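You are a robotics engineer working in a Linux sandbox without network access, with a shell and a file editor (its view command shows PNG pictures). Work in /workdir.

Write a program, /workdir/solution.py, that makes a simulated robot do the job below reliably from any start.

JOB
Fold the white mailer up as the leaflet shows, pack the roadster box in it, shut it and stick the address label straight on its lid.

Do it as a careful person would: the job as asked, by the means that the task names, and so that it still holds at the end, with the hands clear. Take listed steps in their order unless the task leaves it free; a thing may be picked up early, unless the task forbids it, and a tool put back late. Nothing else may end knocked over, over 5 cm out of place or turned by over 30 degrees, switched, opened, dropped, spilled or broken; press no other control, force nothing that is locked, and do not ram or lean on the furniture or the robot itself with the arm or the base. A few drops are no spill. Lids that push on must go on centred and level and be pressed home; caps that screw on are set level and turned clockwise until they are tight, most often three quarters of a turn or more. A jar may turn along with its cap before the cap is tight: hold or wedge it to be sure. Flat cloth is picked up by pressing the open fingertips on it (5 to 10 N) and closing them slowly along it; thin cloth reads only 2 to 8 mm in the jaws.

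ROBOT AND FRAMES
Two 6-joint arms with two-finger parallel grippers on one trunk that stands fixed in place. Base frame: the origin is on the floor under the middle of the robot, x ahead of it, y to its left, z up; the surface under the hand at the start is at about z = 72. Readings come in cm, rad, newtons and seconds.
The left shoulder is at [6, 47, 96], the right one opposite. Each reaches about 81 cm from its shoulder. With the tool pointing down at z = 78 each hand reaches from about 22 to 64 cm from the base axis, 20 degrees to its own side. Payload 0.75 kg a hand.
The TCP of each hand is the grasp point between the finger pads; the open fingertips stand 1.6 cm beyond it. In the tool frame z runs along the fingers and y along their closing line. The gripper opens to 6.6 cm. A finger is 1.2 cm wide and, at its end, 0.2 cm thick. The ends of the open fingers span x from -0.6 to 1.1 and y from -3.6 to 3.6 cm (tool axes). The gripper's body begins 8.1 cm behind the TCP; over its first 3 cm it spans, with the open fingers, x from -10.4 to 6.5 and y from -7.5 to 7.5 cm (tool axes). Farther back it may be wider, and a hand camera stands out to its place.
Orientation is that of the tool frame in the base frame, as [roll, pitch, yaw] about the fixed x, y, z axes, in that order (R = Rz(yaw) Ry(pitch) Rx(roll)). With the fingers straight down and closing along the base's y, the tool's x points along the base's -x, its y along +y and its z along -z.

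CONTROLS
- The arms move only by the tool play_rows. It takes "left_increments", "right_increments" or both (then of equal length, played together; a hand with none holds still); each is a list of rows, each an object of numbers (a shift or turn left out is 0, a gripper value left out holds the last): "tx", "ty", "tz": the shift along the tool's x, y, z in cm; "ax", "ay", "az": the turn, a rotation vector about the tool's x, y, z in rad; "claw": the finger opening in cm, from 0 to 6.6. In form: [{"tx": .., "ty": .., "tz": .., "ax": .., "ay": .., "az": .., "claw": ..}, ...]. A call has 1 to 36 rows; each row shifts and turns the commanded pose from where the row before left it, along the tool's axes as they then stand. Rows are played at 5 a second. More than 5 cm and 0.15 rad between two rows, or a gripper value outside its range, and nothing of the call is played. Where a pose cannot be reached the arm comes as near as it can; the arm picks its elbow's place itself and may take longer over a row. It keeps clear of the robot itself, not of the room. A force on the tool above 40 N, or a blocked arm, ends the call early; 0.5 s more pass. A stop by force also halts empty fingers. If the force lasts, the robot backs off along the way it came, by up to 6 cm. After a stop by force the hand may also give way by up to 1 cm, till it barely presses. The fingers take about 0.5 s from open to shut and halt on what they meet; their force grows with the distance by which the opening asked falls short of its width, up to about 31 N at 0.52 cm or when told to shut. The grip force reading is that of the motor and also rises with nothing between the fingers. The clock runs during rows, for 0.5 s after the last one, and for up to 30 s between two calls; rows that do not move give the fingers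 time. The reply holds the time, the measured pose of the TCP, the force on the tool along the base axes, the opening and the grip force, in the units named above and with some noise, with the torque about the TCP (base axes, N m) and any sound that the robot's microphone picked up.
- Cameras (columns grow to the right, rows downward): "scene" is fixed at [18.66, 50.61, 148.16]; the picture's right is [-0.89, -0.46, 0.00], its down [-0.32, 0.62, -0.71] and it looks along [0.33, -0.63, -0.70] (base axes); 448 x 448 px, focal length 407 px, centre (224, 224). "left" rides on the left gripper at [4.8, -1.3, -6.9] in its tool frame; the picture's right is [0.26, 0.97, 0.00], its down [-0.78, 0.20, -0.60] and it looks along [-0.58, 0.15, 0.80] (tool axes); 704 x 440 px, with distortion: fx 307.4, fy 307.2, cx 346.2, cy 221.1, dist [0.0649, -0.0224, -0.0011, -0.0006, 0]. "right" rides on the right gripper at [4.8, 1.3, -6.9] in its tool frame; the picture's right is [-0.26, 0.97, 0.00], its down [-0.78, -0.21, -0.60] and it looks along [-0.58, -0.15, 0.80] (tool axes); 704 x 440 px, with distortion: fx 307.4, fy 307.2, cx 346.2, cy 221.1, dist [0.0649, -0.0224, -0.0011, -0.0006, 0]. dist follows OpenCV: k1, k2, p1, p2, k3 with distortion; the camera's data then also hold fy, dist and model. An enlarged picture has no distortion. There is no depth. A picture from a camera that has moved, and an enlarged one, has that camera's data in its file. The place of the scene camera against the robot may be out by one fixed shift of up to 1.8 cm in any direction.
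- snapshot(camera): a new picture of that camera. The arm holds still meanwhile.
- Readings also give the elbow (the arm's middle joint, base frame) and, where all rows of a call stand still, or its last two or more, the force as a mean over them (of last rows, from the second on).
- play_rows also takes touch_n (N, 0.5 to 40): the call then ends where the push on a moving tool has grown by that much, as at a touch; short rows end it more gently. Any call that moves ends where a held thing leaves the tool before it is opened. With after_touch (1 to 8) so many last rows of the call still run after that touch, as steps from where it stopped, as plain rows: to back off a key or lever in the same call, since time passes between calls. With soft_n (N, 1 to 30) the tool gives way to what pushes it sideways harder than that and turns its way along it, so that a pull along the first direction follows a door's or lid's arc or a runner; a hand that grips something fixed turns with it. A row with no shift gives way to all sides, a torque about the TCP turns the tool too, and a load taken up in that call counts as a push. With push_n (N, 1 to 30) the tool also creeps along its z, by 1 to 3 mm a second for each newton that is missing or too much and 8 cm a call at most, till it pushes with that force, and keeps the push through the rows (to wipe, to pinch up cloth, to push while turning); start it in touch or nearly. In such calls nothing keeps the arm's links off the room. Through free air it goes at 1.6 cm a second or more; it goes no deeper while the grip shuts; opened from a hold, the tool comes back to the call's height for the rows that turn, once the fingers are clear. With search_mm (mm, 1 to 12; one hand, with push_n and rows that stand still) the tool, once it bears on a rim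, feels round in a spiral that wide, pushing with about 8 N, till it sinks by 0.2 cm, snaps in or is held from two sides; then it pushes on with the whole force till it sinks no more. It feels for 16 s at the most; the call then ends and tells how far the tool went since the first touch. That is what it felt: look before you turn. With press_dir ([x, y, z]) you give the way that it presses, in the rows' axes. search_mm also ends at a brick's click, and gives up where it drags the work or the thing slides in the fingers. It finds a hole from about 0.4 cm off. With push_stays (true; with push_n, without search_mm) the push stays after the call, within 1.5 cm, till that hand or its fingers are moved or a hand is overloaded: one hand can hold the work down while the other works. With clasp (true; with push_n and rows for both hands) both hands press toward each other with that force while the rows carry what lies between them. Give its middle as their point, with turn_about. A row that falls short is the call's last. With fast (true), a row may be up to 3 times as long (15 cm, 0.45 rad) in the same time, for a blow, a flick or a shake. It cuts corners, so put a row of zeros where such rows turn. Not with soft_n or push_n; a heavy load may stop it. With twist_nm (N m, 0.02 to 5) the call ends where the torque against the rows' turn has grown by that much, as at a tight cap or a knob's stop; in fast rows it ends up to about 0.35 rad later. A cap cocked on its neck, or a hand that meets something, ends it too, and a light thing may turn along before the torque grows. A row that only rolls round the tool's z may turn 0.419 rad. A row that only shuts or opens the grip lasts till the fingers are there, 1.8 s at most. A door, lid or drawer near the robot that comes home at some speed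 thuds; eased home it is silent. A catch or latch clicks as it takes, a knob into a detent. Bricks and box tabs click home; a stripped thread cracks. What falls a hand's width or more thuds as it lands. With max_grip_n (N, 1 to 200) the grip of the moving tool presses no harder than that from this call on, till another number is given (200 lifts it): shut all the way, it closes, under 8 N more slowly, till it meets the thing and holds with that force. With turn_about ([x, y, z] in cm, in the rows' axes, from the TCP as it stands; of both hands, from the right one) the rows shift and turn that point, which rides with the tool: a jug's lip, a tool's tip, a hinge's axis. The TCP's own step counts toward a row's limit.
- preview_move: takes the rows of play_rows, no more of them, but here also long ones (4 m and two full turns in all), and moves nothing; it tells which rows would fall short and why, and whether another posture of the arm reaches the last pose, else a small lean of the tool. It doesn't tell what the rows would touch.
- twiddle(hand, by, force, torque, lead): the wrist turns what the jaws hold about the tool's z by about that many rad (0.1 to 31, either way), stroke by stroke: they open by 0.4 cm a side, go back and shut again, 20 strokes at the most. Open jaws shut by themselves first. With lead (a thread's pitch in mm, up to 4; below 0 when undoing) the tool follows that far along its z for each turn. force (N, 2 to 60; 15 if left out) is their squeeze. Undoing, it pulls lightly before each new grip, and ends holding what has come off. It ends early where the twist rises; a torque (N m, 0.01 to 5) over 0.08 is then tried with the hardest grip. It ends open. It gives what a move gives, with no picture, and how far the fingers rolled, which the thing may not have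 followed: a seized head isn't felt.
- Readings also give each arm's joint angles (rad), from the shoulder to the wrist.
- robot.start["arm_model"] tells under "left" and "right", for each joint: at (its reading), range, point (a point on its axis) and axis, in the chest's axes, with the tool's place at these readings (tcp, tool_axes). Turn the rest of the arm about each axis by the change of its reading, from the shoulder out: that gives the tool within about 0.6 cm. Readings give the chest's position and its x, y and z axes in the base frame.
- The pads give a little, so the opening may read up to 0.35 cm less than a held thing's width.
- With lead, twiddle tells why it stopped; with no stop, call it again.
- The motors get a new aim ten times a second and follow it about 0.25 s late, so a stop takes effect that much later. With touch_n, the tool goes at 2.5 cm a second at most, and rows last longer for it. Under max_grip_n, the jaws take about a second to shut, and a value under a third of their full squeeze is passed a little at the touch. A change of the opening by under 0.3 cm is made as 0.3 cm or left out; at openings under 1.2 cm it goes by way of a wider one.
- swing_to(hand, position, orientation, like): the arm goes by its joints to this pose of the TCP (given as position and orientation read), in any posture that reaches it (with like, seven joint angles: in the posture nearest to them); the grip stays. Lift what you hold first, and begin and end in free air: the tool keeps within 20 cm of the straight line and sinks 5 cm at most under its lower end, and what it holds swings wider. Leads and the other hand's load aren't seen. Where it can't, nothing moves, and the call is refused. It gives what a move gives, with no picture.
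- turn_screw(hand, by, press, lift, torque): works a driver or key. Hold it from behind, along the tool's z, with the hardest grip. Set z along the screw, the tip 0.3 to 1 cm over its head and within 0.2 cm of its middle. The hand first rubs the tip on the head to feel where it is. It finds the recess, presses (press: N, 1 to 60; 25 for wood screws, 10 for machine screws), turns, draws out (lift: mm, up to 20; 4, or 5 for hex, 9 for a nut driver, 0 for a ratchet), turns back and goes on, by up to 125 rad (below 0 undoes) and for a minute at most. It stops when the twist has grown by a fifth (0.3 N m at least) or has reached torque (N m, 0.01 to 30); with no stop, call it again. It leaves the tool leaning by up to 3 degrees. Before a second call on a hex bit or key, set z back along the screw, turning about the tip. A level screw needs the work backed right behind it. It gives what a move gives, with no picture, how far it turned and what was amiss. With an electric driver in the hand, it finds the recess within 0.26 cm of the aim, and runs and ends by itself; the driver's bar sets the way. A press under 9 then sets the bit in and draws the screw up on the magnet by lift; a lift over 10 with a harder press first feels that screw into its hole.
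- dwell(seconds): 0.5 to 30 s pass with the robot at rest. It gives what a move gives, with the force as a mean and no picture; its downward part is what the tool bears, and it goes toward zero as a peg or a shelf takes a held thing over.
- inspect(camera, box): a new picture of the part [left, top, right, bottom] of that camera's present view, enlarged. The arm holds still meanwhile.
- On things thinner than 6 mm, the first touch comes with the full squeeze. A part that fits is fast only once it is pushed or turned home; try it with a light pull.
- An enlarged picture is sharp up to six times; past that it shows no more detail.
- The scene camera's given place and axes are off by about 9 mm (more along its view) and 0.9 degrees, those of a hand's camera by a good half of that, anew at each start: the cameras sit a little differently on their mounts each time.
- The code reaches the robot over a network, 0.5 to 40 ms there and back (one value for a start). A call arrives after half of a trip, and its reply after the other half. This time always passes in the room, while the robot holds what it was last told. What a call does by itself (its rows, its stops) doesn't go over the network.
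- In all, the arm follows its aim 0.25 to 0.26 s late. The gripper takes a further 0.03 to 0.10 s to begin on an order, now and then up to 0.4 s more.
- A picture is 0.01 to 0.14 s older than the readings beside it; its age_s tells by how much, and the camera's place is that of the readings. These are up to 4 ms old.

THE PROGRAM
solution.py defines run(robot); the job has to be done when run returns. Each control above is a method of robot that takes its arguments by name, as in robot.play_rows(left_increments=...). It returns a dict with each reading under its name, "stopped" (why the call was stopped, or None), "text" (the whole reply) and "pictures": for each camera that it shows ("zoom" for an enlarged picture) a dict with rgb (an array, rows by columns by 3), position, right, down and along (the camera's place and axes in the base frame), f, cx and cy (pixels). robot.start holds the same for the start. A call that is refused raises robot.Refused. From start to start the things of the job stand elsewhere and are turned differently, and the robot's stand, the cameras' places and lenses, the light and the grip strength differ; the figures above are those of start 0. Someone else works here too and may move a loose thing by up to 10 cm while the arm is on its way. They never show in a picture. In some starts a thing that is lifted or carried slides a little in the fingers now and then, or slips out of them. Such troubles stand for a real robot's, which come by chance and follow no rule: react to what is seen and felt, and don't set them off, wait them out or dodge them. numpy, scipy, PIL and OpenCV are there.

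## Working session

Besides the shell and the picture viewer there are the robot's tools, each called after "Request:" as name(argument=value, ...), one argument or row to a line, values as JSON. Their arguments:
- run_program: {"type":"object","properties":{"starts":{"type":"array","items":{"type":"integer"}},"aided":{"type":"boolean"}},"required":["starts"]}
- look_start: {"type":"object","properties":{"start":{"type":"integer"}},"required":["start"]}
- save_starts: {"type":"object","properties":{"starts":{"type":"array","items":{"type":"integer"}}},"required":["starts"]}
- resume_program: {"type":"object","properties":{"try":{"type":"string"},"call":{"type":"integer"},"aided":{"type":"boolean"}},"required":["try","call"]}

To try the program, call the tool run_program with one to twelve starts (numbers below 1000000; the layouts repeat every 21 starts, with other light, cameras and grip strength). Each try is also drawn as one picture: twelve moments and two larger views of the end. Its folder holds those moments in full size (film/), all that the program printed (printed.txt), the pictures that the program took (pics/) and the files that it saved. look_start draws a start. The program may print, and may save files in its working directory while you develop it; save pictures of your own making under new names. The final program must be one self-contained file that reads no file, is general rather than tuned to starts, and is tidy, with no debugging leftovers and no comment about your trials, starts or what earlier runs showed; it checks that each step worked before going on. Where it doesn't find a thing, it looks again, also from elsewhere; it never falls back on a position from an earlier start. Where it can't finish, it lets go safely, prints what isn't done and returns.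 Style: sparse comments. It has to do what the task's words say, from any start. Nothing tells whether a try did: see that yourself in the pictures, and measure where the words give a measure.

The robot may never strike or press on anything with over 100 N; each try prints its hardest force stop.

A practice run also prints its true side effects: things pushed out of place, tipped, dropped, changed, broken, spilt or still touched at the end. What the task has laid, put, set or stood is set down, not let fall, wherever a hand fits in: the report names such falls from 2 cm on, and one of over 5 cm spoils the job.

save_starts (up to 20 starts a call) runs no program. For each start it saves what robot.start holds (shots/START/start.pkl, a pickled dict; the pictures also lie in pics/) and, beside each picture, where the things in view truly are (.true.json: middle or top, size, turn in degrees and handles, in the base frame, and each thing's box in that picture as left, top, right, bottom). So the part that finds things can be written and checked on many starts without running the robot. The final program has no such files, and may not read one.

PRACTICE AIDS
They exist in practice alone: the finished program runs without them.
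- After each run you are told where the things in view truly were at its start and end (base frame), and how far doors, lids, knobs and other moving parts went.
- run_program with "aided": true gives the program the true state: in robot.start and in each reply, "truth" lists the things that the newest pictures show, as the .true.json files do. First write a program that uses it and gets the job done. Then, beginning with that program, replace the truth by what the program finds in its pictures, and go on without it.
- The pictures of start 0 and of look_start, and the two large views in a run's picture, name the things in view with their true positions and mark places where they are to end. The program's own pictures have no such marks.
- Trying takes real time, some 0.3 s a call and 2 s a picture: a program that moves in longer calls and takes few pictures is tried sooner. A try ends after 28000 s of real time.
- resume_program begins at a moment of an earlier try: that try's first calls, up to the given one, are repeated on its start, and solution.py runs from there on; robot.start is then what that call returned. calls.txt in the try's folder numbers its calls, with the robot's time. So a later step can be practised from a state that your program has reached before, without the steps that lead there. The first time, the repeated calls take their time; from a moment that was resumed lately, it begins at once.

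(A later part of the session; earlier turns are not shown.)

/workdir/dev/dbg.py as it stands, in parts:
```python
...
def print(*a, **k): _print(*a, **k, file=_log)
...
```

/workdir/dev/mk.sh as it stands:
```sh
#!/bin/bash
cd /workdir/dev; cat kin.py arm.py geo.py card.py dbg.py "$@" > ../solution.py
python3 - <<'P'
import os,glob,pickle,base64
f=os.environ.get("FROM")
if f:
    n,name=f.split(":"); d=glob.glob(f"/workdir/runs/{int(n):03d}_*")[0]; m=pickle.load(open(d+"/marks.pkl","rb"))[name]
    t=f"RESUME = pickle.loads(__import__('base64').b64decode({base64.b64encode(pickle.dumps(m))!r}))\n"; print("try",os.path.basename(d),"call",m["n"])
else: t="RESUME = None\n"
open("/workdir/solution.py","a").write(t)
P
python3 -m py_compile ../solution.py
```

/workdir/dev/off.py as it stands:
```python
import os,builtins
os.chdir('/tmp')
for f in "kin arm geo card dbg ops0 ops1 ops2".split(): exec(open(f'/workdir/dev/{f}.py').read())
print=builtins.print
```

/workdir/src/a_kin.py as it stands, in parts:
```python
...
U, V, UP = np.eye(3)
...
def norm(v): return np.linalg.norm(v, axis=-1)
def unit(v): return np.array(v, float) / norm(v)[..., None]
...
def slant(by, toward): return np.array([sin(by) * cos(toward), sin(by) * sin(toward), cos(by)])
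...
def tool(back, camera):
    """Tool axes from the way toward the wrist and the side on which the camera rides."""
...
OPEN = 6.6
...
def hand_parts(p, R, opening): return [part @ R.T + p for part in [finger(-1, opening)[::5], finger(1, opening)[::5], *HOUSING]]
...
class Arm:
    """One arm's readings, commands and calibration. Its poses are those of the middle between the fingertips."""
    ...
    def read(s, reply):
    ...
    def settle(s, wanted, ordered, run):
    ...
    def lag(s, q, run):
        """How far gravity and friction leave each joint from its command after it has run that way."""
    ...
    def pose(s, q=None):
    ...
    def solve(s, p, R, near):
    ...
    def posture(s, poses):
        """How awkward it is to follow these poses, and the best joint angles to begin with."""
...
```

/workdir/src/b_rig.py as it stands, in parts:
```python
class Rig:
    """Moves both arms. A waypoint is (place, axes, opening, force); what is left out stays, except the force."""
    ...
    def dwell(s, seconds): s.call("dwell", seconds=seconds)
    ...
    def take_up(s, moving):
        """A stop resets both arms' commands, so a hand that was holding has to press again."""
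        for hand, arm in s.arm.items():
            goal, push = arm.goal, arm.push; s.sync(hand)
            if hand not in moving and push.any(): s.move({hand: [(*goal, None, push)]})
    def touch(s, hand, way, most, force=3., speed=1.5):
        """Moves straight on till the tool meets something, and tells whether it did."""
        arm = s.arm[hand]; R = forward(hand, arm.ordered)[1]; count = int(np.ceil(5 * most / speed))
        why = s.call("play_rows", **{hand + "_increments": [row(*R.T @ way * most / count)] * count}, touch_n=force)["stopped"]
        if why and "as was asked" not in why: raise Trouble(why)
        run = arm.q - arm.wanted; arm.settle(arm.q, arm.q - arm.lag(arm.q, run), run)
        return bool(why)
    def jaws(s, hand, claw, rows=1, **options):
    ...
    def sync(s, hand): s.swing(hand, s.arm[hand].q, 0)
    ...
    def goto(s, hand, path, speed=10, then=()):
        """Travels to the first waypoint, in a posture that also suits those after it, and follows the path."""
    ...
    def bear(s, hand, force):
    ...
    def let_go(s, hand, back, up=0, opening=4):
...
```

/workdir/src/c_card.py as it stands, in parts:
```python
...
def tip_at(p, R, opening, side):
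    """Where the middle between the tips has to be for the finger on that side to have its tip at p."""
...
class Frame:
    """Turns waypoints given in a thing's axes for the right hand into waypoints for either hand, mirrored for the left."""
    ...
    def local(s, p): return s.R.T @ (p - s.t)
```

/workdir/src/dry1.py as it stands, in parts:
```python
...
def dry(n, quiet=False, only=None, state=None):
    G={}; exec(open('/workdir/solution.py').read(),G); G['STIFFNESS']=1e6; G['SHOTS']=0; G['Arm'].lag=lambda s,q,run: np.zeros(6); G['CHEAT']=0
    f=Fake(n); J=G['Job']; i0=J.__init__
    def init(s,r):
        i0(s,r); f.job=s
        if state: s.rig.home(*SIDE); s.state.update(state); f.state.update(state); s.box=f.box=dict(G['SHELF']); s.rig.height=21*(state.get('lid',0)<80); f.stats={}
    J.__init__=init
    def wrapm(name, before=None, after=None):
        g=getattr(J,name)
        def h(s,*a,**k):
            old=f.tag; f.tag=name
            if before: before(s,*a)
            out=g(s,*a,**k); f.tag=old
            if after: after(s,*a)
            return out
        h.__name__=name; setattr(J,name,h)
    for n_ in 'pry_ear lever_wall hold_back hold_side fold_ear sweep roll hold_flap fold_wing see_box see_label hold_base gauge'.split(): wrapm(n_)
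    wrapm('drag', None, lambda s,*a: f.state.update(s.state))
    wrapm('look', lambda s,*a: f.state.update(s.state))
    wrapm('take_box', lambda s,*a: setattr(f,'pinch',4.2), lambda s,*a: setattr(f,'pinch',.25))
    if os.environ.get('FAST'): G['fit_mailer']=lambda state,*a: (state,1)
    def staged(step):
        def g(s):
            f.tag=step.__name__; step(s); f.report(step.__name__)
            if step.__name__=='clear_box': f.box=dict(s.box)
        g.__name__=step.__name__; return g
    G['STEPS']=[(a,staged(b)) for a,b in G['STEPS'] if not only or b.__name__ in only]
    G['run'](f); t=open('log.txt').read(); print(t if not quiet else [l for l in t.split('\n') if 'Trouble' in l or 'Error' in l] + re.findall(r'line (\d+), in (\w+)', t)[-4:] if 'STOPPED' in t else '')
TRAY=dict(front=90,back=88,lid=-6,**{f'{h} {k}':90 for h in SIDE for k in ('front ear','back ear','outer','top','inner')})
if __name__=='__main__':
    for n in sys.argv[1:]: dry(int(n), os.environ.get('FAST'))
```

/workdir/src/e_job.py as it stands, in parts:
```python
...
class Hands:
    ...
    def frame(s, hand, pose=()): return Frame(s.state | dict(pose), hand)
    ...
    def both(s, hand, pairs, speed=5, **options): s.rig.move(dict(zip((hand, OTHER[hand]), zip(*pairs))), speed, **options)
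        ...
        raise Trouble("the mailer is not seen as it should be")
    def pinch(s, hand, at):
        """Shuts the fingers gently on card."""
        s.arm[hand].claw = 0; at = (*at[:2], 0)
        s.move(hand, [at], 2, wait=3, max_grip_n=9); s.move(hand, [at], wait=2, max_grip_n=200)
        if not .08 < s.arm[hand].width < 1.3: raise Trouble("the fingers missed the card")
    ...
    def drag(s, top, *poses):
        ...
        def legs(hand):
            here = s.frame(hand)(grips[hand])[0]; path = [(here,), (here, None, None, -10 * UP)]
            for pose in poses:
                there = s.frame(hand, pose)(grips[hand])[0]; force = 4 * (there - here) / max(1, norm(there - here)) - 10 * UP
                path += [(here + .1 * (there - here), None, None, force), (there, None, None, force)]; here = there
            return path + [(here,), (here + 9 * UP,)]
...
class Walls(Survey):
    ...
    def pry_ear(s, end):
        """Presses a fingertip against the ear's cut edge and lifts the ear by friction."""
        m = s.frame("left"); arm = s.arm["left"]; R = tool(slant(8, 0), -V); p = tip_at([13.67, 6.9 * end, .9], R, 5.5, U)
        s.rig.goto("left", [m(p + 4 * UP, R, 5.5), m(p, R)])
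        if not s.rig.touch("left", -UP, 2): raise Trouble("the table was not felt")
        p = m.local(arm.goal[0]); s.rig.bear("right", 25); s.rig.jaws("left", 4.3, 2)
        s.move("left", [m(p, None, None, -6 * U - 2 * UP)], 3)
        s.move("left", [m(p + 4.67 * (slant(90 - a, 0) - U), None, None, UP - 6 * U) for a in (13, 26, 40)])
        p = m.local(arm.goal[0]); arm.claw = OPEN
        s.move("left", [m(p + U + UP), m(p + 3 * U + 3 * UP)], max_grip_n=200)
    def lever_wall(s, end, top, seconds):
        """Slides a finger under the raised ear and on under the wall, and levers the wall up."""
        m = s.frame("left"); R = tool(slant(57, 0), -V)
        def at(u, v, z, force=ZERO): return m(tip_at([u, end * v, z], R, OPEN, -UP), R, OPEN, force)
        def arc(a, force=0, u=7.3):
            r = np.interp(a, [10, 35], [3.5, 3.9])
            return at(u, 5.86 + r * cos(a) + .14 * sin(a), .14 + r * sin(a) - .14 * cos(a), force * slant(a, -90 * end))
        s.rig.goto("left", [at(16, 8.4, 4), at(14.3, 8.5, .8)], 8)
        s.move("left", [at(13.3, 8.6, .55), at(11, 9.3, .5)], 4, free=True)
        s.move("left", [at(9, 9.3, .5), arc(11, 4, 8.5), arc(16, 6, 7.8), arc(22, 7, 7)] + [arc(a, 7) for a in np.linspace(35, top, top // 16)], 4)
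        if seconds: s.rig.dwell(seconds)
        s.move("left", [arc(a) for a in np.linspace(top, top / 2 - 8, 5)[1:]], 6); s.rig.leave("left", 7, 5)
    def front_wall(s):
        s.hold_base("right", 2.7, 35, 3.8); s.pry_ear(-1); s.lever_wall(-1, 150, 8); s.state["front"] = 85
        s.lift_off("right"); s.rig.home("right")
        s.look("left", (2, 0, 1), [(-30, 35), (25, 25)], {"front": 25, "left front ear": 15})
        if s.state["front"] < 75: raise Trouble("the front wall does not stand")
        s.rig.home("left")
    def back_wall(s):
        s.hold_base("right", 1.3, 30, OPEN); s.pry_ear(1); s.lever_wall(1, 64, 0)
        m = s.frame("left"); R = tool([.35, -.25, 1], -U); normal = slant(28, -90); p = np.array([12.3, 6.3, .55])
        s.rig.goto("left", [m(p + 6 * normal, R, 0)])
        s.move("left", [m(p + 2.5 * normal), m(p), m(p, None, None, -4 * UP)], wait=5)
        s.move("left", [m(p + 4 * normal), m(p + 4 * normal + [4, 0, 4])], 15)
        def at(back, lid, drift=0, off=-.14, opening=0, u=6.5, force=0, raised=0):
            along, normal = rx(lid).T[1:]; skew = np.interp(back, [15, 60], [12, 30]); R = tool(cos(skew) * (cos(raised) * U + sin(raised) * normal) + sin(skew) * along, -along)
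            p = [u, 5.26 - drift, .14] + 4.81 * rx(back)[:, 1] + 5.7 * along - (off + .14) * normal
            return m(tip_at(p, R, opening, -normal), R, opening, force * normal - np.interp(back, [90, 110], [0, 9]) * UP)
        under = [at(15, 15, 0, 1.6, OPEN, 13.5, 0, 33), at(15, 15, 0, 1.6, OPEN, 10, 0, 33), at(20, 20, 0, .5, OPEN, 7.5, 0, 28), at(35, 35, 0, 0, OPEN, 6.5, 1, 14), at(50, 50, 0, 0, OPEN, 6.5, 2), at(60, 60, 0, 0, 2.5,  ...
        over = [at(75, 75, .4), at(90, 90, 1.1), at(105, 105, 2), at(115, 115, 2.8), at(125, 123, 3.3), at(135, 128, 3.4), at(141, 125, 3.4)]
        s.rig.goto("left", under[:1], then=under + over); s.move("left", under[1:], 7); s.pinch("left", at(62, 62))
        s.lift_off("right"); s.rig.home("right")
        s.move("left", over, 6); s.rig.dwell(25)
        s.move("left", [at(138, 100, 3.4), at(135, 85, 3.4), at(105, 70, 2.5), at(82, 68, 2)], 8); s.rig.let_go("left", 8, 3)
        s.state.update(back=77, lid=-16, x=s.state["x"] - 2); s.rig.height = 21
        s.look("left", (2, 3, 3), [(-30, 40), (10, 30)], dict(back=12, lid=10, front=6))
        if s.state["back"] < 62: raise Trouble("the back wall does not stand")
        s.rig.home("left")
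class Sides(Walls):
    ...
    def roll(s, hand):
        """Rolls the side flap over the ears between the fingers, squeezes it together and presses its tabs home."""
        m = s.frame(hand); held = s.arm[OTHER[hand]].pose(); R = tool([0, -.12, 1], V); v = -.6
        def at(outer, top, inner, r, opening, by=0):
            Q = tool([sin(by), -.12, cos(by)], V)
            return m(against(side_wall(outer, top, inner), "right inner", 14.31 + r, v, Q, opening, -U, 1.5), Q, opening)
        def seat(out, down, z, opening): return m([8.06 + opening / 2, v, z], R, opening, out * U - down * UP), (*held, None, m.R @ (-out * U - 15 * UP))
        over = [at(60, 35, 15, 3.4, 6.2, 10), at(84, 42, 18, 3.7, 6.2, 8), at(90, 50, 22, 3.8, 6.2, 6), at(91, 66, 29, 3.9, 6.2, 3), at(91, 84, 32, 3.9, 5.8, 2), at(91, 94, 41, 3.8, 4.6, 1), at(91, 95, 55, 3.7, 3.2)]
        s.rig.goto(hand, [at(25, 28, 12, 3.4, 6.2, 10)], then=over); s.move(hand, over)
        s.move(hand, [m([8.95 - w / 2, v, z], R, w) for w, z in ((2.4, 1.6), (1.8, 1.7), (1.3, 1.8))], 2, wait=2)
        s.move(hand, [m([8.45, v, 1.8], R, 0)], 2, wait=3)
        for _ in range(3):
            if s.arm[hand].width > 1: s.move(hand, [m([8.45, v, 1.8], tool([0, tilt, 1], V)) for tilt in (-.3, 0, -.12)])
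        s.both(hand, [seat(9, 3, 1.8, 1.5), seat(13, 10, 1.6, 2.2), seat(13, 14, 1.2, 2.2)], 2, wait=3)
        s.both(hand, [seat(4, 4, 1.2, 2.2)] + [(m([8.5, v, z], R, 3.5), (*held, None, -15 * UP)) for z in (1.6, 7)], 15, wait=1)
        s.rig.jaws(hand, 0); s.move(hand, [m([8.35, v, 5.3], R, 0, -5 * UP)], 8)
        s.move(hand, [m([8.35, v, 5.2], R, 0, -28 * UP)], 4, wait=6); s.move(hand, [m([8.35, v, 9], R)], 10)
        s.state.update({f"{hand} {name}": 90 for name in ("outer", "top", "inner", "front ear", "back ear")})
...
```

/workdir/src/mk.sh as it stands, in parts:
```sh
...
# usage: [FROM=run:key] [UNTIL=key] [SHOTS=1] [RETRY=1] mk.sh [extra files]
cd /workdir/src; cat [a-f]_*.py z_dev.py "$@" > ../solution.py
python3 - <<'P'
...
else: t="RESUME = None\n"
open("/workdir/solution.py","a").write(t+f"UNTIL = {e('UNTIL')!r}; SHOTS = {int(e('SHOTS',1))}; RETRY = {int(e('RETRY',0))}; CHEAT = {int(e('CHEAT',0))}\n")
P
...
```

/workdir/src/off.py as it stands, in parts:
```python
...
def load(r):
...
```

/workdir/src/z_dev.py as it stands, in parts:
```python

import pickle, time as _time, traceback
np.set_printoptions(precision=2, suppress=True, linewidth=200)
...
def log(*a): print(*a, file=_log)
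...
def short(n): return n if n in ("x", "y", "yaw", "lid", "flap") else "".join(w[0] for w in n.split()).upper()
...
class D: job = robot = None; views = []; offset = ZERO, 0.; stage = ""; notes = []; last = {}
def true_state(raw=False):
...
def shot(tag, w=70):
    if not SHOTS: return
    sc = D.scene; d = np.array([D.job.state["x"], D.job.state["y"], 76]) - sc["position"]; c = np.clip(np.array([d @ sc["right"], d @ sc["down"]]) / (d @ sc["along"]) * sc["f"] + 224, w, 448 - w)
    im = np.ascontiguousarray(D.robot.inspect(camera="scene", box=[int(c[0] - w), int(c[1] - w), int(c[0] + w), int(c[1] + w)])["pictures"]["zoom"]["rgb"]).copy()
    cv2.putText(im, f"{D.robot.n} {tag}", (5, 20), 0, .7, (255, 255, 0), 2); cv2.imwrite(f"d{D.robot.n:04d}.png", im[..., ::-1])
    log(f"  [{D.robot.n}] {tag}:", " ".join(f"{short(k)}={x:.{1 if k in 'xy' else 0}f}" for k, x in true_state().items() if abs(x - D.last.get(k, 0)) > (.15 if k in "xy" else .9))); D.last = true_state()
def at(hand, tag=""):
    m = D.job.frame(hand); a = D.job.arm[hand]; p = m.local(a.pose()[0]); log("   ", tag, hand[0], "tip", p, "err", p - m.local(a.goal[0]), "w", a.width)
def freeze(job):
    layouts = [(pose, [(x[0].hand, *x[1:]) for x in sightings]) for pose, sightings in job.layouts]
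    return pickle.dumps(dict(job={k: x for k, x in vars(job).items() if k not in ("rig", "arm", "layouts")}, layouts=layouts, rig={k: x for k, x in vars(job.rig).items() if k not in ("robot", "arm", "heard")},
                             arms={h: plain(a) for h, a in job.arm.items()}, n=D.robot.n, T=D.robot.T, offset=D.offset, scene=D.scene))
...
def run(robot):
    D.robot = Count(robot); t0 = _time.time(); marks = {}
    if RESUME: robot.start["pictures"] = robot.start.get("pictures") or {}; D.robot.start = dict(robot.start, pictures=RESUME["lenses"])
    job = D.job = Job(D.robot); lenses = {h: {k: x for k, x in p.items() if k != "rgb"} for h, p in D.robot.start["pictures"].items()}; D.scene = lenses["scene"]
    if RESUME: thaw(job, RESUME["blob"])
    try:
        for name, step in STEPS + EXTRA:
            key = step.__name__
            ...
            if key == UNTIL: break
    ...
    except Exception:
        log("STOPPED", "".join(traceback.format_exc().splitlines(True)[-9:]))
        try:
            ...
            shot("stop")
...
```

```bash
cd /workdir/src; python3 - <<'P'
t=open('e_job.py').read()
t=t.replace('''        s.move("left", [at(13.3, 8.6, .55), at(11, 9.3, .5)], 4, free=True)
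        s.move("left", [at(9, 9.3, .5), arc(11, 4, 8.5),''','''        s.move("left", [at(13.6, 8.6, .25, -2 * UP), at(11, 9.3, .2, -3 * UP - U)], 4)
        s.move("left", [at(9, 9.3, .2, -3 * UP - 2 * U), arc(5, 0, 8.4), arc(11, 4, 8),''')
t=t.replace("force = 4 * (there - here) / max(1, norm(there - here))","force = 4 * (there - here) / max(.3, norm(there - here))")
open('e_job.py','w').write(t)
t=open('z_dev.py').read()
t=t.replace("def freeze(job):",'''_move = Rig.move
def move(s, paths, *a, **k):
    try: _move(s, paths, *a, **k)
    finally:
        if TRACE:
            f = sys._getframe(1)
            while f.f_code.co_name in ("move", "both", "goto", "g"): f = f.f_back
            out = []
            for h in paths:
                m = D.job.frame(h); arm = s.arm[h]; p = m.local(arm.pose()[0]); out.append(f"{h[0]} {p.round(1)} e{(p - m.local(arm.goal[0])).round(1)} w{arm.width:.1f}")
            if any(x in f.f_code.co_name for x in TRACE.split(",")) or TRACE == "1": log(f"     {D.robot.n} {f.f_code.co_name}", re.sub(r"\\[ +", "[", re.sub(" +", " ", " | ".join(out))), changes())
Rig.move = move
def changes():
    T = true_state(); out = " ".join(f"{short(k)}={x:.{1 if k in 'xy' else 0}f}" for k, x in T.items() if abs(x - D.last.get(k, 0)) > (.15 if k in "xy" else .9))
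    D.last = {k: x if abs(x - D.last.get(k, 0)) > (.15 if k in "xy" else .9) else D.last.get(k, 0) for k, x in T.items()}; return out
def freeze(job):''')
t=t.replace('''" ".join(f"{short(k)}={x:.{1 if k in 'xy' else 0}f}" for k, x in true_state().items() if abs(x - D.last.get(k, 0)) > (.15 if k in "xy" else .9))); D.last = true_state()''','changes())')
t=t.replace("import pickle, time as _time, traceback","import pickle, time as _time, traceback, sys")
t=t.replace('''log("STOPPED", "".join(traceback.format_exc().splitlines(True)[-9:]))''','''log("STOPPED", " < ".join(f"{f.name}:{f.lineno}" for f in traceback.extract_tb(sys.exc_info()[2])[:0:-1]), repr(sys.exc_info()[1]))''')
open('z_dev.py','w').write(t)
t=open('mk.sh').read()
t=t.replace("CHEAT = {int(e('CHEAT',0))}","CHEAT = {int(e('CHEAT',0))}; TRACE = {e('TRACE','')!r}")
open('mk.sh','w').write(t)
t=open('dry1.py').read()
t=t.replace('''print(t if not quiet else [l for l in t.split('\\n') if 'Trouble' in l or 'Error' in l] + re.findall(r'line (\\d+), in (\\w+)', t)[-4:] if 'STOPPED' in t else '')''','''print(t if not quiet else [l for l in t.split('\\n') if 'STOPPED' in l] or '')''')
open('dry1.py','w').write(t)
P
FROM=102:front_wall CHEAT=1 TRACE=1 ./mk.sh
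```

```text
try 102_start8 call 79
```

Request:
resume_program(
  try="102_start8",
  call=79,
  aided=true,
)

```text
start 8: the program ran to its end; ended at 146 s after 25 calls; force stops 1, the hardest at 40 N; side effects: parcel is still touched; picture: runs/103_start8/film.png
truly, at the start (base frame, cm): white mailer middle [37.9, -1.5, 72.1], turned -85.0 degrees; roadster box middle [53.6, 31.9, 73.7], turned 41.0 degrees; white mailer inside top [38.3, -1.5, 72.3], turned -85.0 degrees; address label middle [52.9, -34.6, 79.5], turned -79.0 degrees; white mailer left outer wall middle [36.9, 9.7, 72.1], turned to -0.0 degrees (shut 90.0, open 0.0); white mailer left wall top middle [36.6, 12.4, 72.1], turned to 0.0 degrees (shut 90.0, open 0.0); white mailer left front ear middle [29.4, 8.5, 72.1], turned to -0.0 degrees (shut 90.0, open 0.0); white mailer left inner wall middle [36.4, 15.1, 72.1], turned to 0.0 degrees (shut 90.0, open 0.0); white mailer left back ear middle [44.4, 9.9, 72.1], turned to 0.0 degrees (shut 90.0, open 0.0); white mailer right front ear middle [31.3, -12.9, 72.1], turned to -0.0 degrees (shut 90.0, open 0.0); white mailer front wall middle [30.3, -2.2, 72.1], turned to 0.0 degrees (shut 90.0, open 0.0); white mailer right outer wall middle [38.9, -12.7, 72.1], turned to -0.0 degrees (shut 90.0, open 0.0); white mailer right wall top middle [39.1, -15.4, 72.1], turned to 0.0 degrees (shut 90.0, open 0.0); white mailer right inner wall middle [39.4, -18.1, 72.1], turned to 0.0 degrees (shut 90.0, open 0.0); white mailer back wall middle [45.5, -0.8, 72.1], turned to -0.0 degrees (shut 90.0, open 0.0); white mailer left lid wing middle [52.2, 9.2, 72.1], turned to 0.0 degrees (shut 90.0, open 0.0)
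truly, at the end (base frame, cm): white mailer middle [34.9, -1.8, 72.1], turned -84.0 degrees; roadster box middle [53.6, 31.9, 73.7], turned 41.0 degrees; white mailer inside top [35.3, -1.8, 72.3], turned -84.0 degrees; address label middle [52.9, -34.6, 79.5], turned -79.0 degrees; white mailer left front ear middle [26.4, 8.1, 72.5], turned to 9.5 degrees (shut 90.0, open 0.0); white mailer back wall middle [42.6, -1.0, 72.2], turned to 0.0 degrees (shut 90.0, open 0.0); white mailer left wall top middle [33.5, 12.1, 72.2], turned to -0.0 degrees (shut 90.0, open 0.0); white mailer left outer wall middle [33.8, 9.4, 72.2], turned to 0.1 degrees (shut 90.0, open 0.0); white mailer left inner wall middle [33.2, 14.8, 72.2], turned to -0.0 degrees (shut 90.0, open 0.0); white mailer front wall middle [27.4, -2.6, 72.2], turned to 0.0 degrees (shut 90.0, open 0.0); white mailer right outer wall middle [36.1, -13.0, 72.2], turned to 0.0 degrees (shut 90.0, open 0.0); white mailer right back ear middle [43.5, -11.7, 72.2], turned to 0.0 degrees (shut 90.0, open 0.0); white mailer lid middle [50.0, -0.2, 72.2], turned to -0.0 degrees (shut 90.0, open 0.0); white mailer left back ear middle [41.3, 9.7, 72.2], turned to 0.0 degrees (shut 90.0, open 0.0); white mailer right wall top middle [36.4, -15.7, 72.2], turned to -0.0 degrees (shut 90.0, open 0.0); white mailer right front ear middle [28.6, -13.3, 72.2], turned to 0.0 degrees (shut 90.0, open 0.0)
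truly, parts that move: white mailer left outer wall turns from 90 (shut) to 0 (open) degrees: -0 at the start, -0 to 0.1 on the way, 0.1 at the end; white mailer left wall top turns from 90 (shut) to 0 (open) degrees: 0 at the start, 0 to 0 on the way, -0 at the end; white mailer left front ear turns from 90 (shut) to 0 (open) degrees: -0 at the start, -0 to 9.5 on the way, 9.5 at the end; white mailer left inner wall turns from 90 (shut) to 0 (open) degrees: 0 at the start, 0 to 0 on the way, -0 at the end; white mailer left back ear turns from 90 (shut) to 0 (open) degrees: 0 at the start, 0 to 0 on the way, 0 at the end; white mailer right front ear turns from 90 (shut) to 0 (open) degrees: -0 at the start, -0 to -0 on the way, 0 at the end; white mailer front wall turns from 90 (shut) to 0 (open) degrees: 0 at the start, 0 to 0.1 on the way, 0 at the end; white mailer right outer wall turns from 90 (shut) to 0 (open) degrees: -0 at the start, -0 to -0 on the way, 0 at the end
```

```bash
cd /workdir; cat runs/103*/log.txt
```

```text
== front_wall @79 sim 117 real 0 cpu 1
     83 reach_down r [0.1 2.8 1.7] e[0.1 0.1 0. ] w3.8 x=34.9 y=-1.6 yaw=-84
     84 hold_base r [0.1 2.8 0.6] e[0.1 0.1 0. ] w3.8 
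     88 pry_ear l [11. -7. 1.3] e[0. -0.1 0. ] w5.5 
     91 bear r [0.2 2.9 0.6] e[0.1 0.1 -0.1] w3.8 
     93 pry_ear l [10.8 -7.1 0.4] e[-0.2 -0. 0.1] w4.4 
     94 pry_ear l [8.8 -6.8 4.6] e[-1.2 0.2 1.4] w4.3 LFE=10
     95 pry_ear l [12.6 -6.7 7.1] e[-0.3 0.3 0.9] w6.6 
  [96] pry_ear -1: 
     100 lever_wall l [12.6 -8.6 3.5] e[0.1 -0.1 -0.1] w6.6 
  ! 101 stops so far: 1, the hardest at 40 N stopped in row 6 (left hand): the force on the tool passed its limit at 40 N (the readings are from after the stop)
     101 lever_wall l [11.1 -8.8 2.8] e[-1.4 -0.3 -0.8] w6.6 
STOPPED move:199 < move:1005 < move:614 < lever_wall:740 < g:992 < front_wall:745 < <lambda>:1039 Trouble('stopped in row 6 (left hand): the force on the tool passed its limit at 40 N (the readings are from after the stop); the commanded pose is now the measured one')
     l tip [11.06 -8.84  2.81] err [-1.44 -0.34 -0.76] w 6.58
     r tip [0.33 2.81 0.68] err [ 0.25  0.04 -0.  ] w 3.81
  [102] stop: 
```

```bash
cd /workdir/src; python3 - <<'P'
t=open('b_rig.py').read()
t=t.replace('''        run = arm.q - arm.wanted; arm.settle(arm.q, arm.q - arm.lag(arm.q, run), run)
        return bool(why)''','''        s.sync(hand)
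        return bool(why)''')
open('b_rig.py','w').write(t)
t=open('e_job.py').read()
old=t[t.index("    def lever_wall(s"):t.index("    def front_wall(s)")]
new='''    def lever_wall(s, end, angles, seconds):
        """Slides a finger under the raised ear, takes the ear loosely between the fingers and turns the wall by it."""
        m = s.frame("left"); R = tool(slant(45, 0), -V)
        def under(u, v, z, opening=OPEN): return m(tip_at([u, end * v, z], R, opening, -UP), R, opening)
        def at(a, force=0, behind=0, opening=.5):
            along = slant(90 - a, 90 * end); back = np.array([1, end * behind, 1]); ear = unit(back - along * (back @ along))
            return m([8.5, 5.26 * end, .14] + (3 - .3 * end) * along + 1.2 * ear, tool(back, -end * along), opening, force * slant(a, -90 * end))
        over = [at(a, 8, behind) for a, behind in angles]; top, behind = angles[-1]
        s.rig.goto("left", [under(16, 7.4, 4), under(14.3, 7.4, .7)], 8, then=[at(0)] + over)
        s.move("left", [under(12.6, 7.4, .5), under(11, 7.8, .7), under(9.8, 8, .9, 4)], 4); s.move("left", [at(0)], 4, wait=2)
        s.move("left", [at(5, 6)] + over, 5); s.rig.dwell(seconds)
        s.move("left", [at(a, 0, behind) for a in np.linspace(top, .62 * top - 5, 4)[1:]], 6); s.rig.let_go("left", 7, 3, 2.5)
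'''
t=t.replace(old,new)
t=t.replace("s.lever_wall(-1, 150, 8)","s.lever_wall(-1, [(a, 0) for a in range(15, 151, 15)], 8)")
old=t[t.index("s.lever_wall(1, 64, 0)"):t.index("        def at(back, lid, drift=0")]
t=t.replace(old,'s.lever_wall(1, [(15, 0), (30, .2), (45, .5), (62, 1)], .5); m = s.frame("left")\n')
t=t.replace("under = [at(15, 15, 0, 1.6, OPEN, 13.5, 0, 33), at(15, 15, 0, 1.6, OPEN, 10, 0, 33), at(20, 20, 0, .5, OPEN, 7.5, 0, 28), at(35, 35, 0, 0, OPEN, 6.5, 1, 14),","under = [at(30, 30, 0, 2.5, OPEN, 14.5, 0, 20), at(30, 30, 0, 2.5, OPEN, 10, 0, 20), at(30, 30, 0, 1.2, OPEN, 7.5, 0, 18), at(38, 38, 0, 0, OPEN, 6.5, 1, 12),")
open('e_job.py','w').write(t)
t=open('dry1.py').read()
t+='''
def part(n, only, **state): dry(n, True, only, dict(x=34.5, y=-1.5, yaw=-90) | state)
'''
t=t.replace("if __name__=='__main__':\n    for n in sys.argv[1:]: dry(int(n), os.environ.get('FAST'))\n","")
t+='''if __name__=='__main__':
    for n in sys.argv[1:]: dry(int(n), os.environ.get('FAST')) if n.isdigit() else eval(n)
'''
t=t.replace("s.rig.height=21*(state.get('lid',0)<80)","s.rig.height=21*(state.get('lid',0)<80 and state.get('back',0)>30)")
open('dry1.py','w').write(t)
P
./mk.sh; FAST=1 python3 dry1.py "part(8,('front_wall','back_wall'))" "part(8,('front_wall','back_wall'),yaw=-83)" "part(8,('front_wall','back_wall'),yaw=-97)"; FROM=102:front_wall CHEAT=1 TRACE=1 ./mk.sh
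```

```text
front_wall: calls 42 pics 2 t 74 {}
back_wall: calls 99 pics 4 t 186 {'arms': (0.8, 'pry_ear'), 'l:bodyz': (0.3, 'lever_wall'), 'l:lim': (0.6, 'lever_wall'), 'l:box': (0.3, 'lever_wall')}

front_wall: calls 42 pics 2 t 74 {'l:stand': (-0.6, 'lever_wall')}
back_wall: calls 99 pics 4 t 186 {'arms': (0.8, 'pry_ear'), 'l:stand': (-0.6, 'back_wall'), 'l:bodyz': (0.3, 'lever_wall')}

front_wall: calls 42 pics 2 t 73 {}
["STOPPED lead:175 < move:184 < move:1001 < move:614 < lever_wall:742 < g:988 < h:15 < back_wall:751 < g:26 < <lambda>:1035 Trouble('the left hand cannot reach [43.  7. 74.]')"]
try 102_start8 call 79
```

```bash
cd /workdir/src; cat > t1.py <<'P'
exec(open('/workdir/src/off.py').read())
st=pickle.load(open('/workdir/shots/8/start.pkl','rb')); arm=Arm('left',st)
def show(path, arm=arm):
    c,q=arm.posture(path); print('cost',c)
    if q is None: return
    for p,R,*w in path:
        q=arm.solve(p,R,q); P=np.vstack(hand_parts(p,R,w[0] if w and w[0] is not None else .5)[2:]); print('  ',q, 'bodyz %.1f stand %.1f'%(P[:,2].min()-72, np.maximum(P[:,0]-18,P[:,2]-83.5).min()))
if __name__=='__main__':
  for yaw in (-83,-97):
   for end,cam,angles in ((1,-1,[(0,0),(30,.2),(45,.4),(62,.7)]),(1,1,[(0,0),(30,.2),(45,.4),(62,.7)]),(-1,1,[(a,0) for a in range(0,151,30)])):
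    m=Frame(dict(x=34.5,y=-1.5,yaw=yaw),'left')
    def at(a, behind=0, opening=.5):
        along = slant(90 - a, 90 * end); back = np.array([1, end * behind, 1]); ear = unit(back - along * (back @ along))
        return m([8.5, 5.26 * end, .14] + (3 - .3 * end) * along + 1.2 * ear, tool(back, cam * along), opening)
    print(yaw,end,cam); show([at(*x) for x in angles])
P
python3 t1.py
```

```text
-83 1 -1
cost 2.4161304901768084
   [ 0.6   0.76  1.83  1.61  0.56 -0.73] bodyz 1.6 stand 15.8
   [ 0.57  0.76  1.75  1.36  0.7  -0.91] bodyz 2.3 stand 16.0
   [ 0.54  0.81  1.65  1.2   0.85 -1.12] bodyz 2.4 stand 16.8
   [ 0.51  0.9   1.47  1.07  1.08 -1.6 ] bodyz 1.9 stand 17.7
-83 1 1
cost 2.6840737896612747
   [0.61 0.75 1.84 1.64 0.56 2.4 ] bodyz 1.6 stand 10.7
   [0.57 0.76 1.77 1.38 0.69 2.21] bodyz 2.3 stand 11.7
   [0.54 0.8  1.67 1.22 0.85 2.01] bodyz 2.4 stand 13.9
   [0.51 0.9  1.49 1.07 1.08 1.53] bodyz 1.1 stand 17.7
-83 -1 1
cost 3.4531742793240014
   [ 0.97  0.61  2.25  2.47  0.55 -1.32] bodyz 1.6 stand -0.6
   [ 0.94  0.57  2.25  2.38  0.52 -0.87] bodyz 2.8 stand -0.2
   [ 0.91  0.55  2.24  2.29  0.51 -0.31] bodyz 3.6 stand 0.6
   [0.87 0.55 2.23 2.23 0.51 0.41] bodyz 3.1 stand 1.5
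   [0.85 0.56 2.2  2.18 0.51 1.13] bodyz 3.6 stand 0.5
   [0.82 0.6  2.16 2.14 0.51 1.65] bodyz 2.8 stand 0.0
-97 1 -1
cost 5.213008671754652
   [ 0.56  0.88  1.53  1.2   0.76 -0.49] bodyz 1.6 stand 19.7
   [ 0.55  0.9   1.43  1.05  0.93 -0.76] bodyz 2.3 stand 19.7
   [ 0.53  0.97  1.29  0.96  1.11 -1.  ] bodyz 2.4 stand 20.7
   [ 0.52  1.1   1.03  0.88  1.37 -1.49] bodyz 1.9 stand 22.0
-97 1 1
cost 5.413334053654371
   [0.57 0.87 1.56 1.22 0.75 2.63] bodyz 1.6 stand 15.1
   [0.55 0.89 1.45 1.06 0.92 2.36] bodyz 2.3 stand 16.5
   [0.53 0.96 1.31 0.97 1.1  2.12] bodyz 2.4 stand 19.5
   [0.52 1.1  1.04 0.88 1.36 1.64] bodyz 1.1 stand 22.0
-97 -1 1
cost 2.811963476075883
   [ 0.78  0.64  2.16  1.87  0.62 -1.1 ] bodyz 1.6 stand 3.3
   [ 0.76  0.6   2.15  1.78  0.62 -0.63] bodyz 2.8 stand 3.7
   [ 0.74  0.59  2.12  1.7   0.62 -0.06] bodyz 3.6 stand 5.0
   [0.72 0.6  2.09 1.65 0.63 0.67] bodyz 3.1 stand 5.5
   [0.7  0.61 2.05 1.61 0.63 1.39] bodyz 3.6 stand 6.2
   [0.69 0.65 2.   1.58 0.64 1.91] bodyz 2.8 stand 4.7
```

```bash
cd /workdir/src; python3 - <<'P'
t=open('e_job.py').read()
t=t.replace("[(a, 0) for a in range(15, 151, 15)]","[(a, -.15) for a in range(0, 151, 15)]").replace("[(15, 0), (30, .2), (45, .5), (62, 1)]","[(0, 0), (15, 0), (30, .2), (45, .4), (62, .7)]")
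t=t.replace('''R = tool(slant(45, 0), -V)
        def under''','''R = tool([1, end * angles[0][1], 1], -V)
        def under''')
t=t.replace("over = [at(a, 8, behind) for a, behind in angles];","over = [at(a, 8 * (a > 0), behind) for a, behind in angles];").replace("then=[at(0)] + over","then=over")
t=t.replace('s.move("left", [at(0)], 4, wait=2)','s.move("left", over[:1], 4, wait=2)').replace('s.move("left", [at(5, 6)] + over, 5)','s.move("left", over[1:], 5)')
open('e_job.py','w').write(t)
P
FROM=102:front_wall CHEAT=1 TRACE=1 ./mk.sh
```

```text
try 102_start8 call 79
```

Request:
resume_program(
  try="102_start8",
  call=79,
  aided=true,
)

```text
start 8: the program ran to its end; ended at 196 s after 53 calls; force stops 0; side effects: none; picture: runs/104_start8/film.png
truly, at the start (base frame, cm): white mailer middle [37.9, -1.5, 72.1], turned -85.0 degrees; roadster box middle [53.6, 31.9, 73.7], turned 41.0 degrees; white mailer inside top [38.3, -1.5, 72.3], turned -85.0 degrees; address label middle [52.9, -34.6, 79.5], turned -79.0 degrees; white mailer left outer wall middle [36.9, 9.7, 72.1], turned to -0.0 degrees (shut 90.0, open 0.0); white mailer left wall top middle [36.6, 12.4, 72.1], turned to 0.0 degrees (shut 90.0, open 0.0); white mailer left front ear middle [29.4, 8.5, 72.1], turned to -0.0 degrees (shut 90.0, open 0.0); white mailer left inner wall middle [36.4, 15.1, 72.1], turned to 0.0 degrees (shut 90.0, open 0.0); white mailer left back ear middle [44.4, 9.9, 72.1], turned to 0.0 degrees (shut 90.0, open 0.0); white mailer right front ear middle [31.3, -12.9, 72.1], turned to -0.0 degrees (shut 90.0, open 0.0); white mailer front wall middle [30.3, -2.2, 72.1], turned to 0.0 degrees (shut 90.0, open 0.0); white mailer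 right outer wall middle [38.9, -12.7, 72.1], turned to -0.0 degrees (shut 90.0, open 0.0); white mailer right wall top middle [39.1, -15.4, 72.1], turned to 0.0 degrees (shut 90.0, open 0.0); white mailer right inner wall middle [39.4, -18.1, 72.1], turned to 0.0 degrees (shut 90.0, open 0.0); white mailer back wall middle [45.5, -0.8, 72.1], turned to -0.0 degrees (shut 90.0, open 0.0); white mailer left lid wing middle [52.2, 9.2, 72.1], turned to 0.0 degrees (shut 90.0, open 0.0)
truly, at the end (base frame, cm): white mailer middle [35.7, -2.7, 72.2], turned -84.0 degrees; roadster box middle [53.6, 31.9, 73.7], turned 41.0 degrees; white mailer inside top [36.1, -2.6, 72.3], turned -84.0 degrees; address label middle [52.9, -34.6, 79.5], turned -79.0 degrees; white mailer left front ear middle [28.7, 7.4, 74.3], turned to -0.1 degrees (shut 90.0, open 0.0); white mailer left outer wall middle [34.5, 8.5, 72.2], turned to 0.1 degrees (shut 90.0, open 0.0); white mailer left back ear middle [42.0, 8.8, 72.2], turned to 0.4 degrees (shut 90.0, open 0.0); white mailer left wall top middle [34.2, 11.2, 72.2], turned to -0.0 degrees (shut 90.0, open 0.0); white mailer front wall middle [29.9, -3.3, 74.4], turned to 74.0 degrees (shut 90.0, open 0.0); white mailer left inner wall middle [33.9, 13.9, 72.2], turned to -0.0 degrees (shut 90.0, open 0.0); white mailer back wall middle [43.4, -1.9, 72.1], turned to 0.0 degrees (shut 90.0, open 0.0); white mailer left lid wing middle [49.9, 8.3, 72.2], turned to 0.0 degrees (shut 90.0, open 0.0); white mailer lid middle [50.8, -1.0, 72.2], turned to 0.0 degrees (shut 90.0, open 0.0); white mailer right front ear middle [31.1, -14.0, 74.3], turned to 0.0 degrees (shut 90.0, open 0.0); white mailer right outer wall middle [37.0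, -13.9, 72.2], turned to 0.6 degrees (shut 90.0, open 0.0); white mailer right back ear middle [44.4, -12.6, 72.2], turned to 0.1 degrees (shut 90.0, open 0.0)
truly, parts that move: white mailer left outer wall turns from 90 (shut) to 0 (open) degrees: -0 at the start, -0 to 0.4 on the way, 0.1 at the end; white mailer left wall top turns from 90 (shut) to 0 (open) degrees: 0 at the start, 0 to 0 on the way, -0 at the end; white mailer left front ear turns from 90 (shut) to 0 (open) degrees: -0 at the start, -24.6 to 43.7 on the way, -0.1 at the end; white mailer left inner wall turns from 90 (shut) to 0 (open) degrees: 0 at the start, 0 to 0 on the way, -0 at the end; white mailer left back ear turns from 90 (shut) to 0 (open) degrees: 0 at the start, 0 to 0.4 on the way, 0.4 at the end; white mailer right front ear turns from 90 (shut) to 0 (open) degrees: -0 at the start, -0 to -0 on the way, 0 at the end; white mailer front wall turns from 90 (shut) to 0 (open) degrees: 0 at the start, 0 to 125.6 on the way, 74 at the end; white mailer right outer wall turns from 90 (shut) to 0 (open) degrees: -0 at the start, -0 to 0.8 on the way, 0.6 at the end
```

```bash
cd /workdir; cat runs/104*/log.txt
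```

```text
== front_wall @79 sim 117 real 0 cpu 0
     83 reach_down r [0.2 2.7 1.7] e[0.2 0. 0. ] w3.8 x=34.9 y=-1.6 yaw=-84
     84 hold_base r [0.1 2.7 0.6] e[0.1 -0. 0. ] w3.8 
     88 pry_ear l [11. -7. 1.3] e[0. -0.1 0. ] w5.5 
     92 bear r [0.2 2.7 0.6] e[0.1 0. -0.1] w3.8 
     94 pry_ear l [10.8 -6.8 0.6] e[-0.3 0.3 0.3] w4.4 LFE=1
     95 pry_ear l [9.3 -6.9 3.8] e[-0.6 0.1 0.6] w4.3 LFE=44
     96 pry_ear l [12.9 -7. 6.3] e[-0. 0.1 0. ] w6.6 LFE=16
  [97] pry_ear -1: 
     101 lever_wall l [12. -7.6 3. ] e[0.1 -0.2 -0.1] w6.6 
     102 lever_wall l [8.4 -8.1 2.2] e[0.1 -0.1 -0.1] w4.0 y=-1.8 yaw=-83 LFE=34
     103 lever_wall l [9.4 -8.6 0.9] e[0.1 0. -0.1] w0.5 LFE=36
  ! 105 stopped in row 1 (left hand): the held thing left the tool
     108 take_up r [0.7 3.1 0.6] e[0.6 0.4 -0.1] w3.7 x=36.1 y=-2.1 yaw=-84 F=109 LFE=-12
     109 lever_wall l [9.5 -3. 2.9] e[0. -0.2 0.4] w0.8 F=125 LFE=-24
     109 lever_wall l [9.5 -3. 2.9] e[0. -0.2 0.4] w0.8 
  ! 111 stopped in row 6 (left hand): the held thing left the tool
     114 take_up r [0.8 3.1 0.6] e[0.7 0.4 -0.1] w3.7 y=-2.3 F=114 LFE=-18
     115 lever_wall l [9.8 -5.1 3.2] e[0.1 0.1 -0.2] w0.6 F=77 LFE=0
     115 lever_wall l [9.8 -5.1 3.2] e[0.1 0.1 -0.2] w0.6 
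     116 let_go l [9.8 -5.1 3.2] e[0. -0. -0.] w0.6 
     118 leave l [14.4 -4.1 11.2] e[-0.3 0.2 0.1] w2.5 F=74
  [119] lever_wall -1: 
     120 lift_off r [0.8 3.2 11.6] e[-0. 0.1 0. ] w3.8 x=35.6 y=-2.6
  fit [126, 128] r2.4 share 0.52 1.0s x=35.6+0.00 y=-2.6-0.03 yaw=-84-0.2
STOPPED front_wall:748 < <lambda>:1035 Trouble('the front wall does not stand')
     l tip [ 8.83  1.98 17.02] err [ 0.07 -0.15 -0.05] w 6.54
     r tip [ 34.37 -13.27  22.98] err [ 0.13 -0.16 -0.02] w 3.81
  [130] stop: 
```

```bash
cd /workdir/src; python3 - <<'P'
t=open('e_job.py').read()
t=t.replace('''    def pinch(s, hand, at):''','''    def pinch(s, hand, at, force=200):''').replace("s.move(hand, [at], wait=2, max_grip_n=200)","s.move(hand, [at], wait=2, max_grip_n=force)")
old=t[t.index("        def at(a, force=0, behind=0, opening=.5):"):t.index("    def front_wall(s)")]
new='''        def at(a, behind, force=0):
            along = slant(90 - a, 90 * end); back = np.array([1, end * behind, 1]); ear = unit(back - along * (back @ along))
            push = force * (8 * slant(a, -90 * end) - np.interp(a, [70, 110], [0, 9]) * UP); hinge = [8.5, end * np.interp(a, [45, 120], [5.26, 4.8]), .14]
            return m(hinge + (3 - .3 * end) * along + 1.2 * ear, tool(back, -end * along), 0, push), (*held, None, m.R @ (-push * V - 22 * UP))
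        held = s.arm["right"].goal; first = at(*angles[0])[0]; over = [at(a, behind, 1) for a, behind in angles[1:]]; top, behind = angles[-1]
        s.rig.goto("left", [under(16, 7.4, 4), under(14.3, 7.4, .7)], 8, then=[own for own, _ in over])
        s.move("left", [under(12.6, 7.4, .5), under(11, 7.8, .7), under(9.8, 8, .9, 4), (*first[:2], 1.2)], 4); s.pinch("left", first, 16)
        s.both("left", over); s.rig.dwell(seconds)
        s.both("left", [at(a, behind) for a in np.linspace(top, .62 * top - 5, 4)[1:]], 6); s.rig.let_go("left", 7, 3, 2.5)
'''
t=t.replace(old,new).replace("takes the ear loosely between the fingers and turns","takes the ear lightly and turns")
t=t.replace('''s.rig.bear("right", 25); s.rig.jaws("left", 4.3, 2)
        s.move("left", [m(p, None, None, -6 * U - 2 * UP)], 3)''','''s.rig.bear("right", 25)
        s.move("left", [m(p, None, None, -4 * UP)]); s.rig.jaws("left", 4.3, 2); s.move("left", [m(p, None, None, -6 * U - 5 * UP)], 3)''')
t=t.replace('''s.move("left", [m(p + 4.67 * (slant(90 - a, 0) - U), None, None, UP - 6 * U) for a in (13, 26, 40)])''','''s.move("left", [m(p + 4.67 * (slant(90 - a, 0) - U), None, None, -6 * U) for a in (13, 26, 40, 50)])''')
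t=t.replace("m(p + U + UP), m(p + 3 * U + 3 * UP)","m(p + 1.5 * U + UP), m(p + 3.5 * U + 3 * UP)")
open('e_job.py','w').write(t)
P
FROM=102:front_wall CHEAT=1 TRACE=1 ./mk.sh
```

```text
try 102_start8 call 79
```

Request:
resume_program(
  try="102_start8",
  call=79,
  aided=true,
)

```text
start 8: the program ran to its end; ended at 452 s after 211 calls; force stops 0; side effects: parcel left front ear is still touched; parcel left side is still touched; parcel left roll is still touched; parcel left inner is still touched; parcel does not stay where it was left; picture: runs/105_start8/film.png
truly, at the start (base frame, cm): white mailer middle [37.9, -1.5, 72.1], turned -85.0 degrees; roadster box middle [53.6, 31.9, 73.7], turned 41.0 degrees; white mailer inside top [38.3, -1.5, 72.3], turned -85.0 degrees; address label middle [52.9, -34.6, 79.5], turned -79.0 degrees; white mailer left outer wall middle [36.9, 9.7, 72.1], turned to -0.0 degrees (shut 90.0, open 0.0); white mailer left wall top middle [36.6, 12.4, 72.1], turned to 0.0 degrees (shut 90.0, open 0.0); white mailer left front ear middle [29.4, 8.5, 72.1], turned to -0.0 degrees (shut 90.0, open 0.0); white mailer left inner wall middle [36.4, 15.1, 72.1], turned to 0.0 degrees (shut 90.0, open 0.0); white mailer left back ear middle [44.4, 9.9, 72.1], turned to 0.0 degrees (shut 90.0, open 0.0); white mailer right front ear middle [31.3, -12.9, 72.1], turned to -0.0 degrees (shut 90.0, open 0.0); white mailer front wall middle [30.3, -2.2, 72.1], turned to 0.0 degrees (shut 90.0, open 0.0); white mailer right outer wall middle [38.9, -12.7, 72.1], turned to -0.0 degrees (shut 90.0, open 0.0); white mailer right wall top middle [39.1, -15.4, 72.1], turned to 0.0 degrees (shut 90.0, open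 0.0); white mailer right inner wall middle [39.4, -18.1, 72.1], turned to 0.0 degrees (shut 90.0, open 0.0); white mailer back wall middle [45.5, -0.8, 72.1], turned to -0.0 degrees (shut 90.0, open 0.0); white mailer left lid wing middle [52.2, 9.2, 72.1], turned to 0.0 degrees (shut 90.0, open 0.0)
truly, at the end (base frame, cm): white mailer middle [35.1, 1.3, 76.6], turned -92.0 degrees; roadster box middle [53.6, 31.9, 73.7], turned 41.0 degrees; white mailer inside top [35.5, 1.4, 76.8], turned -92.0 degrees; address label middle [52.9, -34.6, 79.5], turned -79.0 degrees; white mailer left front ear middle [31.3, 10.3, 74.8], turned to 88.6 degrees (shut 90.0, open 0.0); white mailer left wall top middle [35.5, 11.5, 76.5], turned to 26.8 degrees (shut 90.0, open 0.0); white mailer left outer wall middle [35.4, 10.2, 74.2], turned to 88.5 degrees (shut 90.0, open 0.0); white mailer left inner wall middle [35.5, 10.6, 79.0], turned to 27.5 degrees (shut 90.0, open 0.0); white mailer left back ear middle [39.4, 10.0, 74.8], turned to 88.8 degrees (shut 90.0, open 0.0); white mailer front wall middle [28.9, 2.6, 78.5], turned to 65.0 degrees (shut 90.0, open 0.0); white mailer back wall middle [41.3, 2.3, 78.6], turned to 69.8 degrees (shut 90.0, open 0.0); white mailer left lid wing middle [45.4, 13.6, 79.4], turned to -0.4 degrees (shut 90.0, open 0.0); white mailer lid middle [45.0, 5.4, 84.1], turned to -13.8 degrees (shut 90.0, open 0.0); white mailer right front ear middle [28.0, -6.7, 83.5], turned to -19.4 degrees (shut 90.0, open 0.0); white mailer right outer wall middle [34.8, -8.4, 82.4], turned to 0.4 degrees (shut 90.0, open 0.0); white mailer tuck flap middle [49.1, 8.3, 89.2], turned to -0.0 degrees (shut 90.0, open 0.0)
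truly, parts that move: white mailer left outer wall turns from 90 (shut) to 0 (open) degrees: -0 at the start, -0 to 90.5 on the way, 88.5 at the end; white mailer left wall top turns from 90 (shut) to 0 (open) degrees: 0 at the start, 0 to 76.5 on the way, 26.8 at the end; white mailer left front ear turns from 90 (shut) to 0 (open) degrees: -0 at the start, -31.2 to 133.9 on the way, 88.6 at the end; white mailer left inner wall turns from 90 (shut) to 0 (open) degrees: 0 at the start, 0 to 112.7 on the way, 27.5 at the end; white mailer left back ear turns from 90 (shut) to 0 (open) degrees: 0 at the start, 0 to 137.1 on the way, 88.8 at the end; white mailer right front ear turns from 90 (shut) to 0 (open) degrees: -0 at the start, -38.8 to -0 on the way, -19.4 at the end; white mailer front wall turns from 90 (shut) to 0 (open) degrees: 0 at the start, 0 to 149.1 on the way, 65 at the end; white mailer right outer wall turns from 90 (shut) to 0 (open) degrees: -0 at the start, -0 to 1 on the way, 0.4 at the end
```

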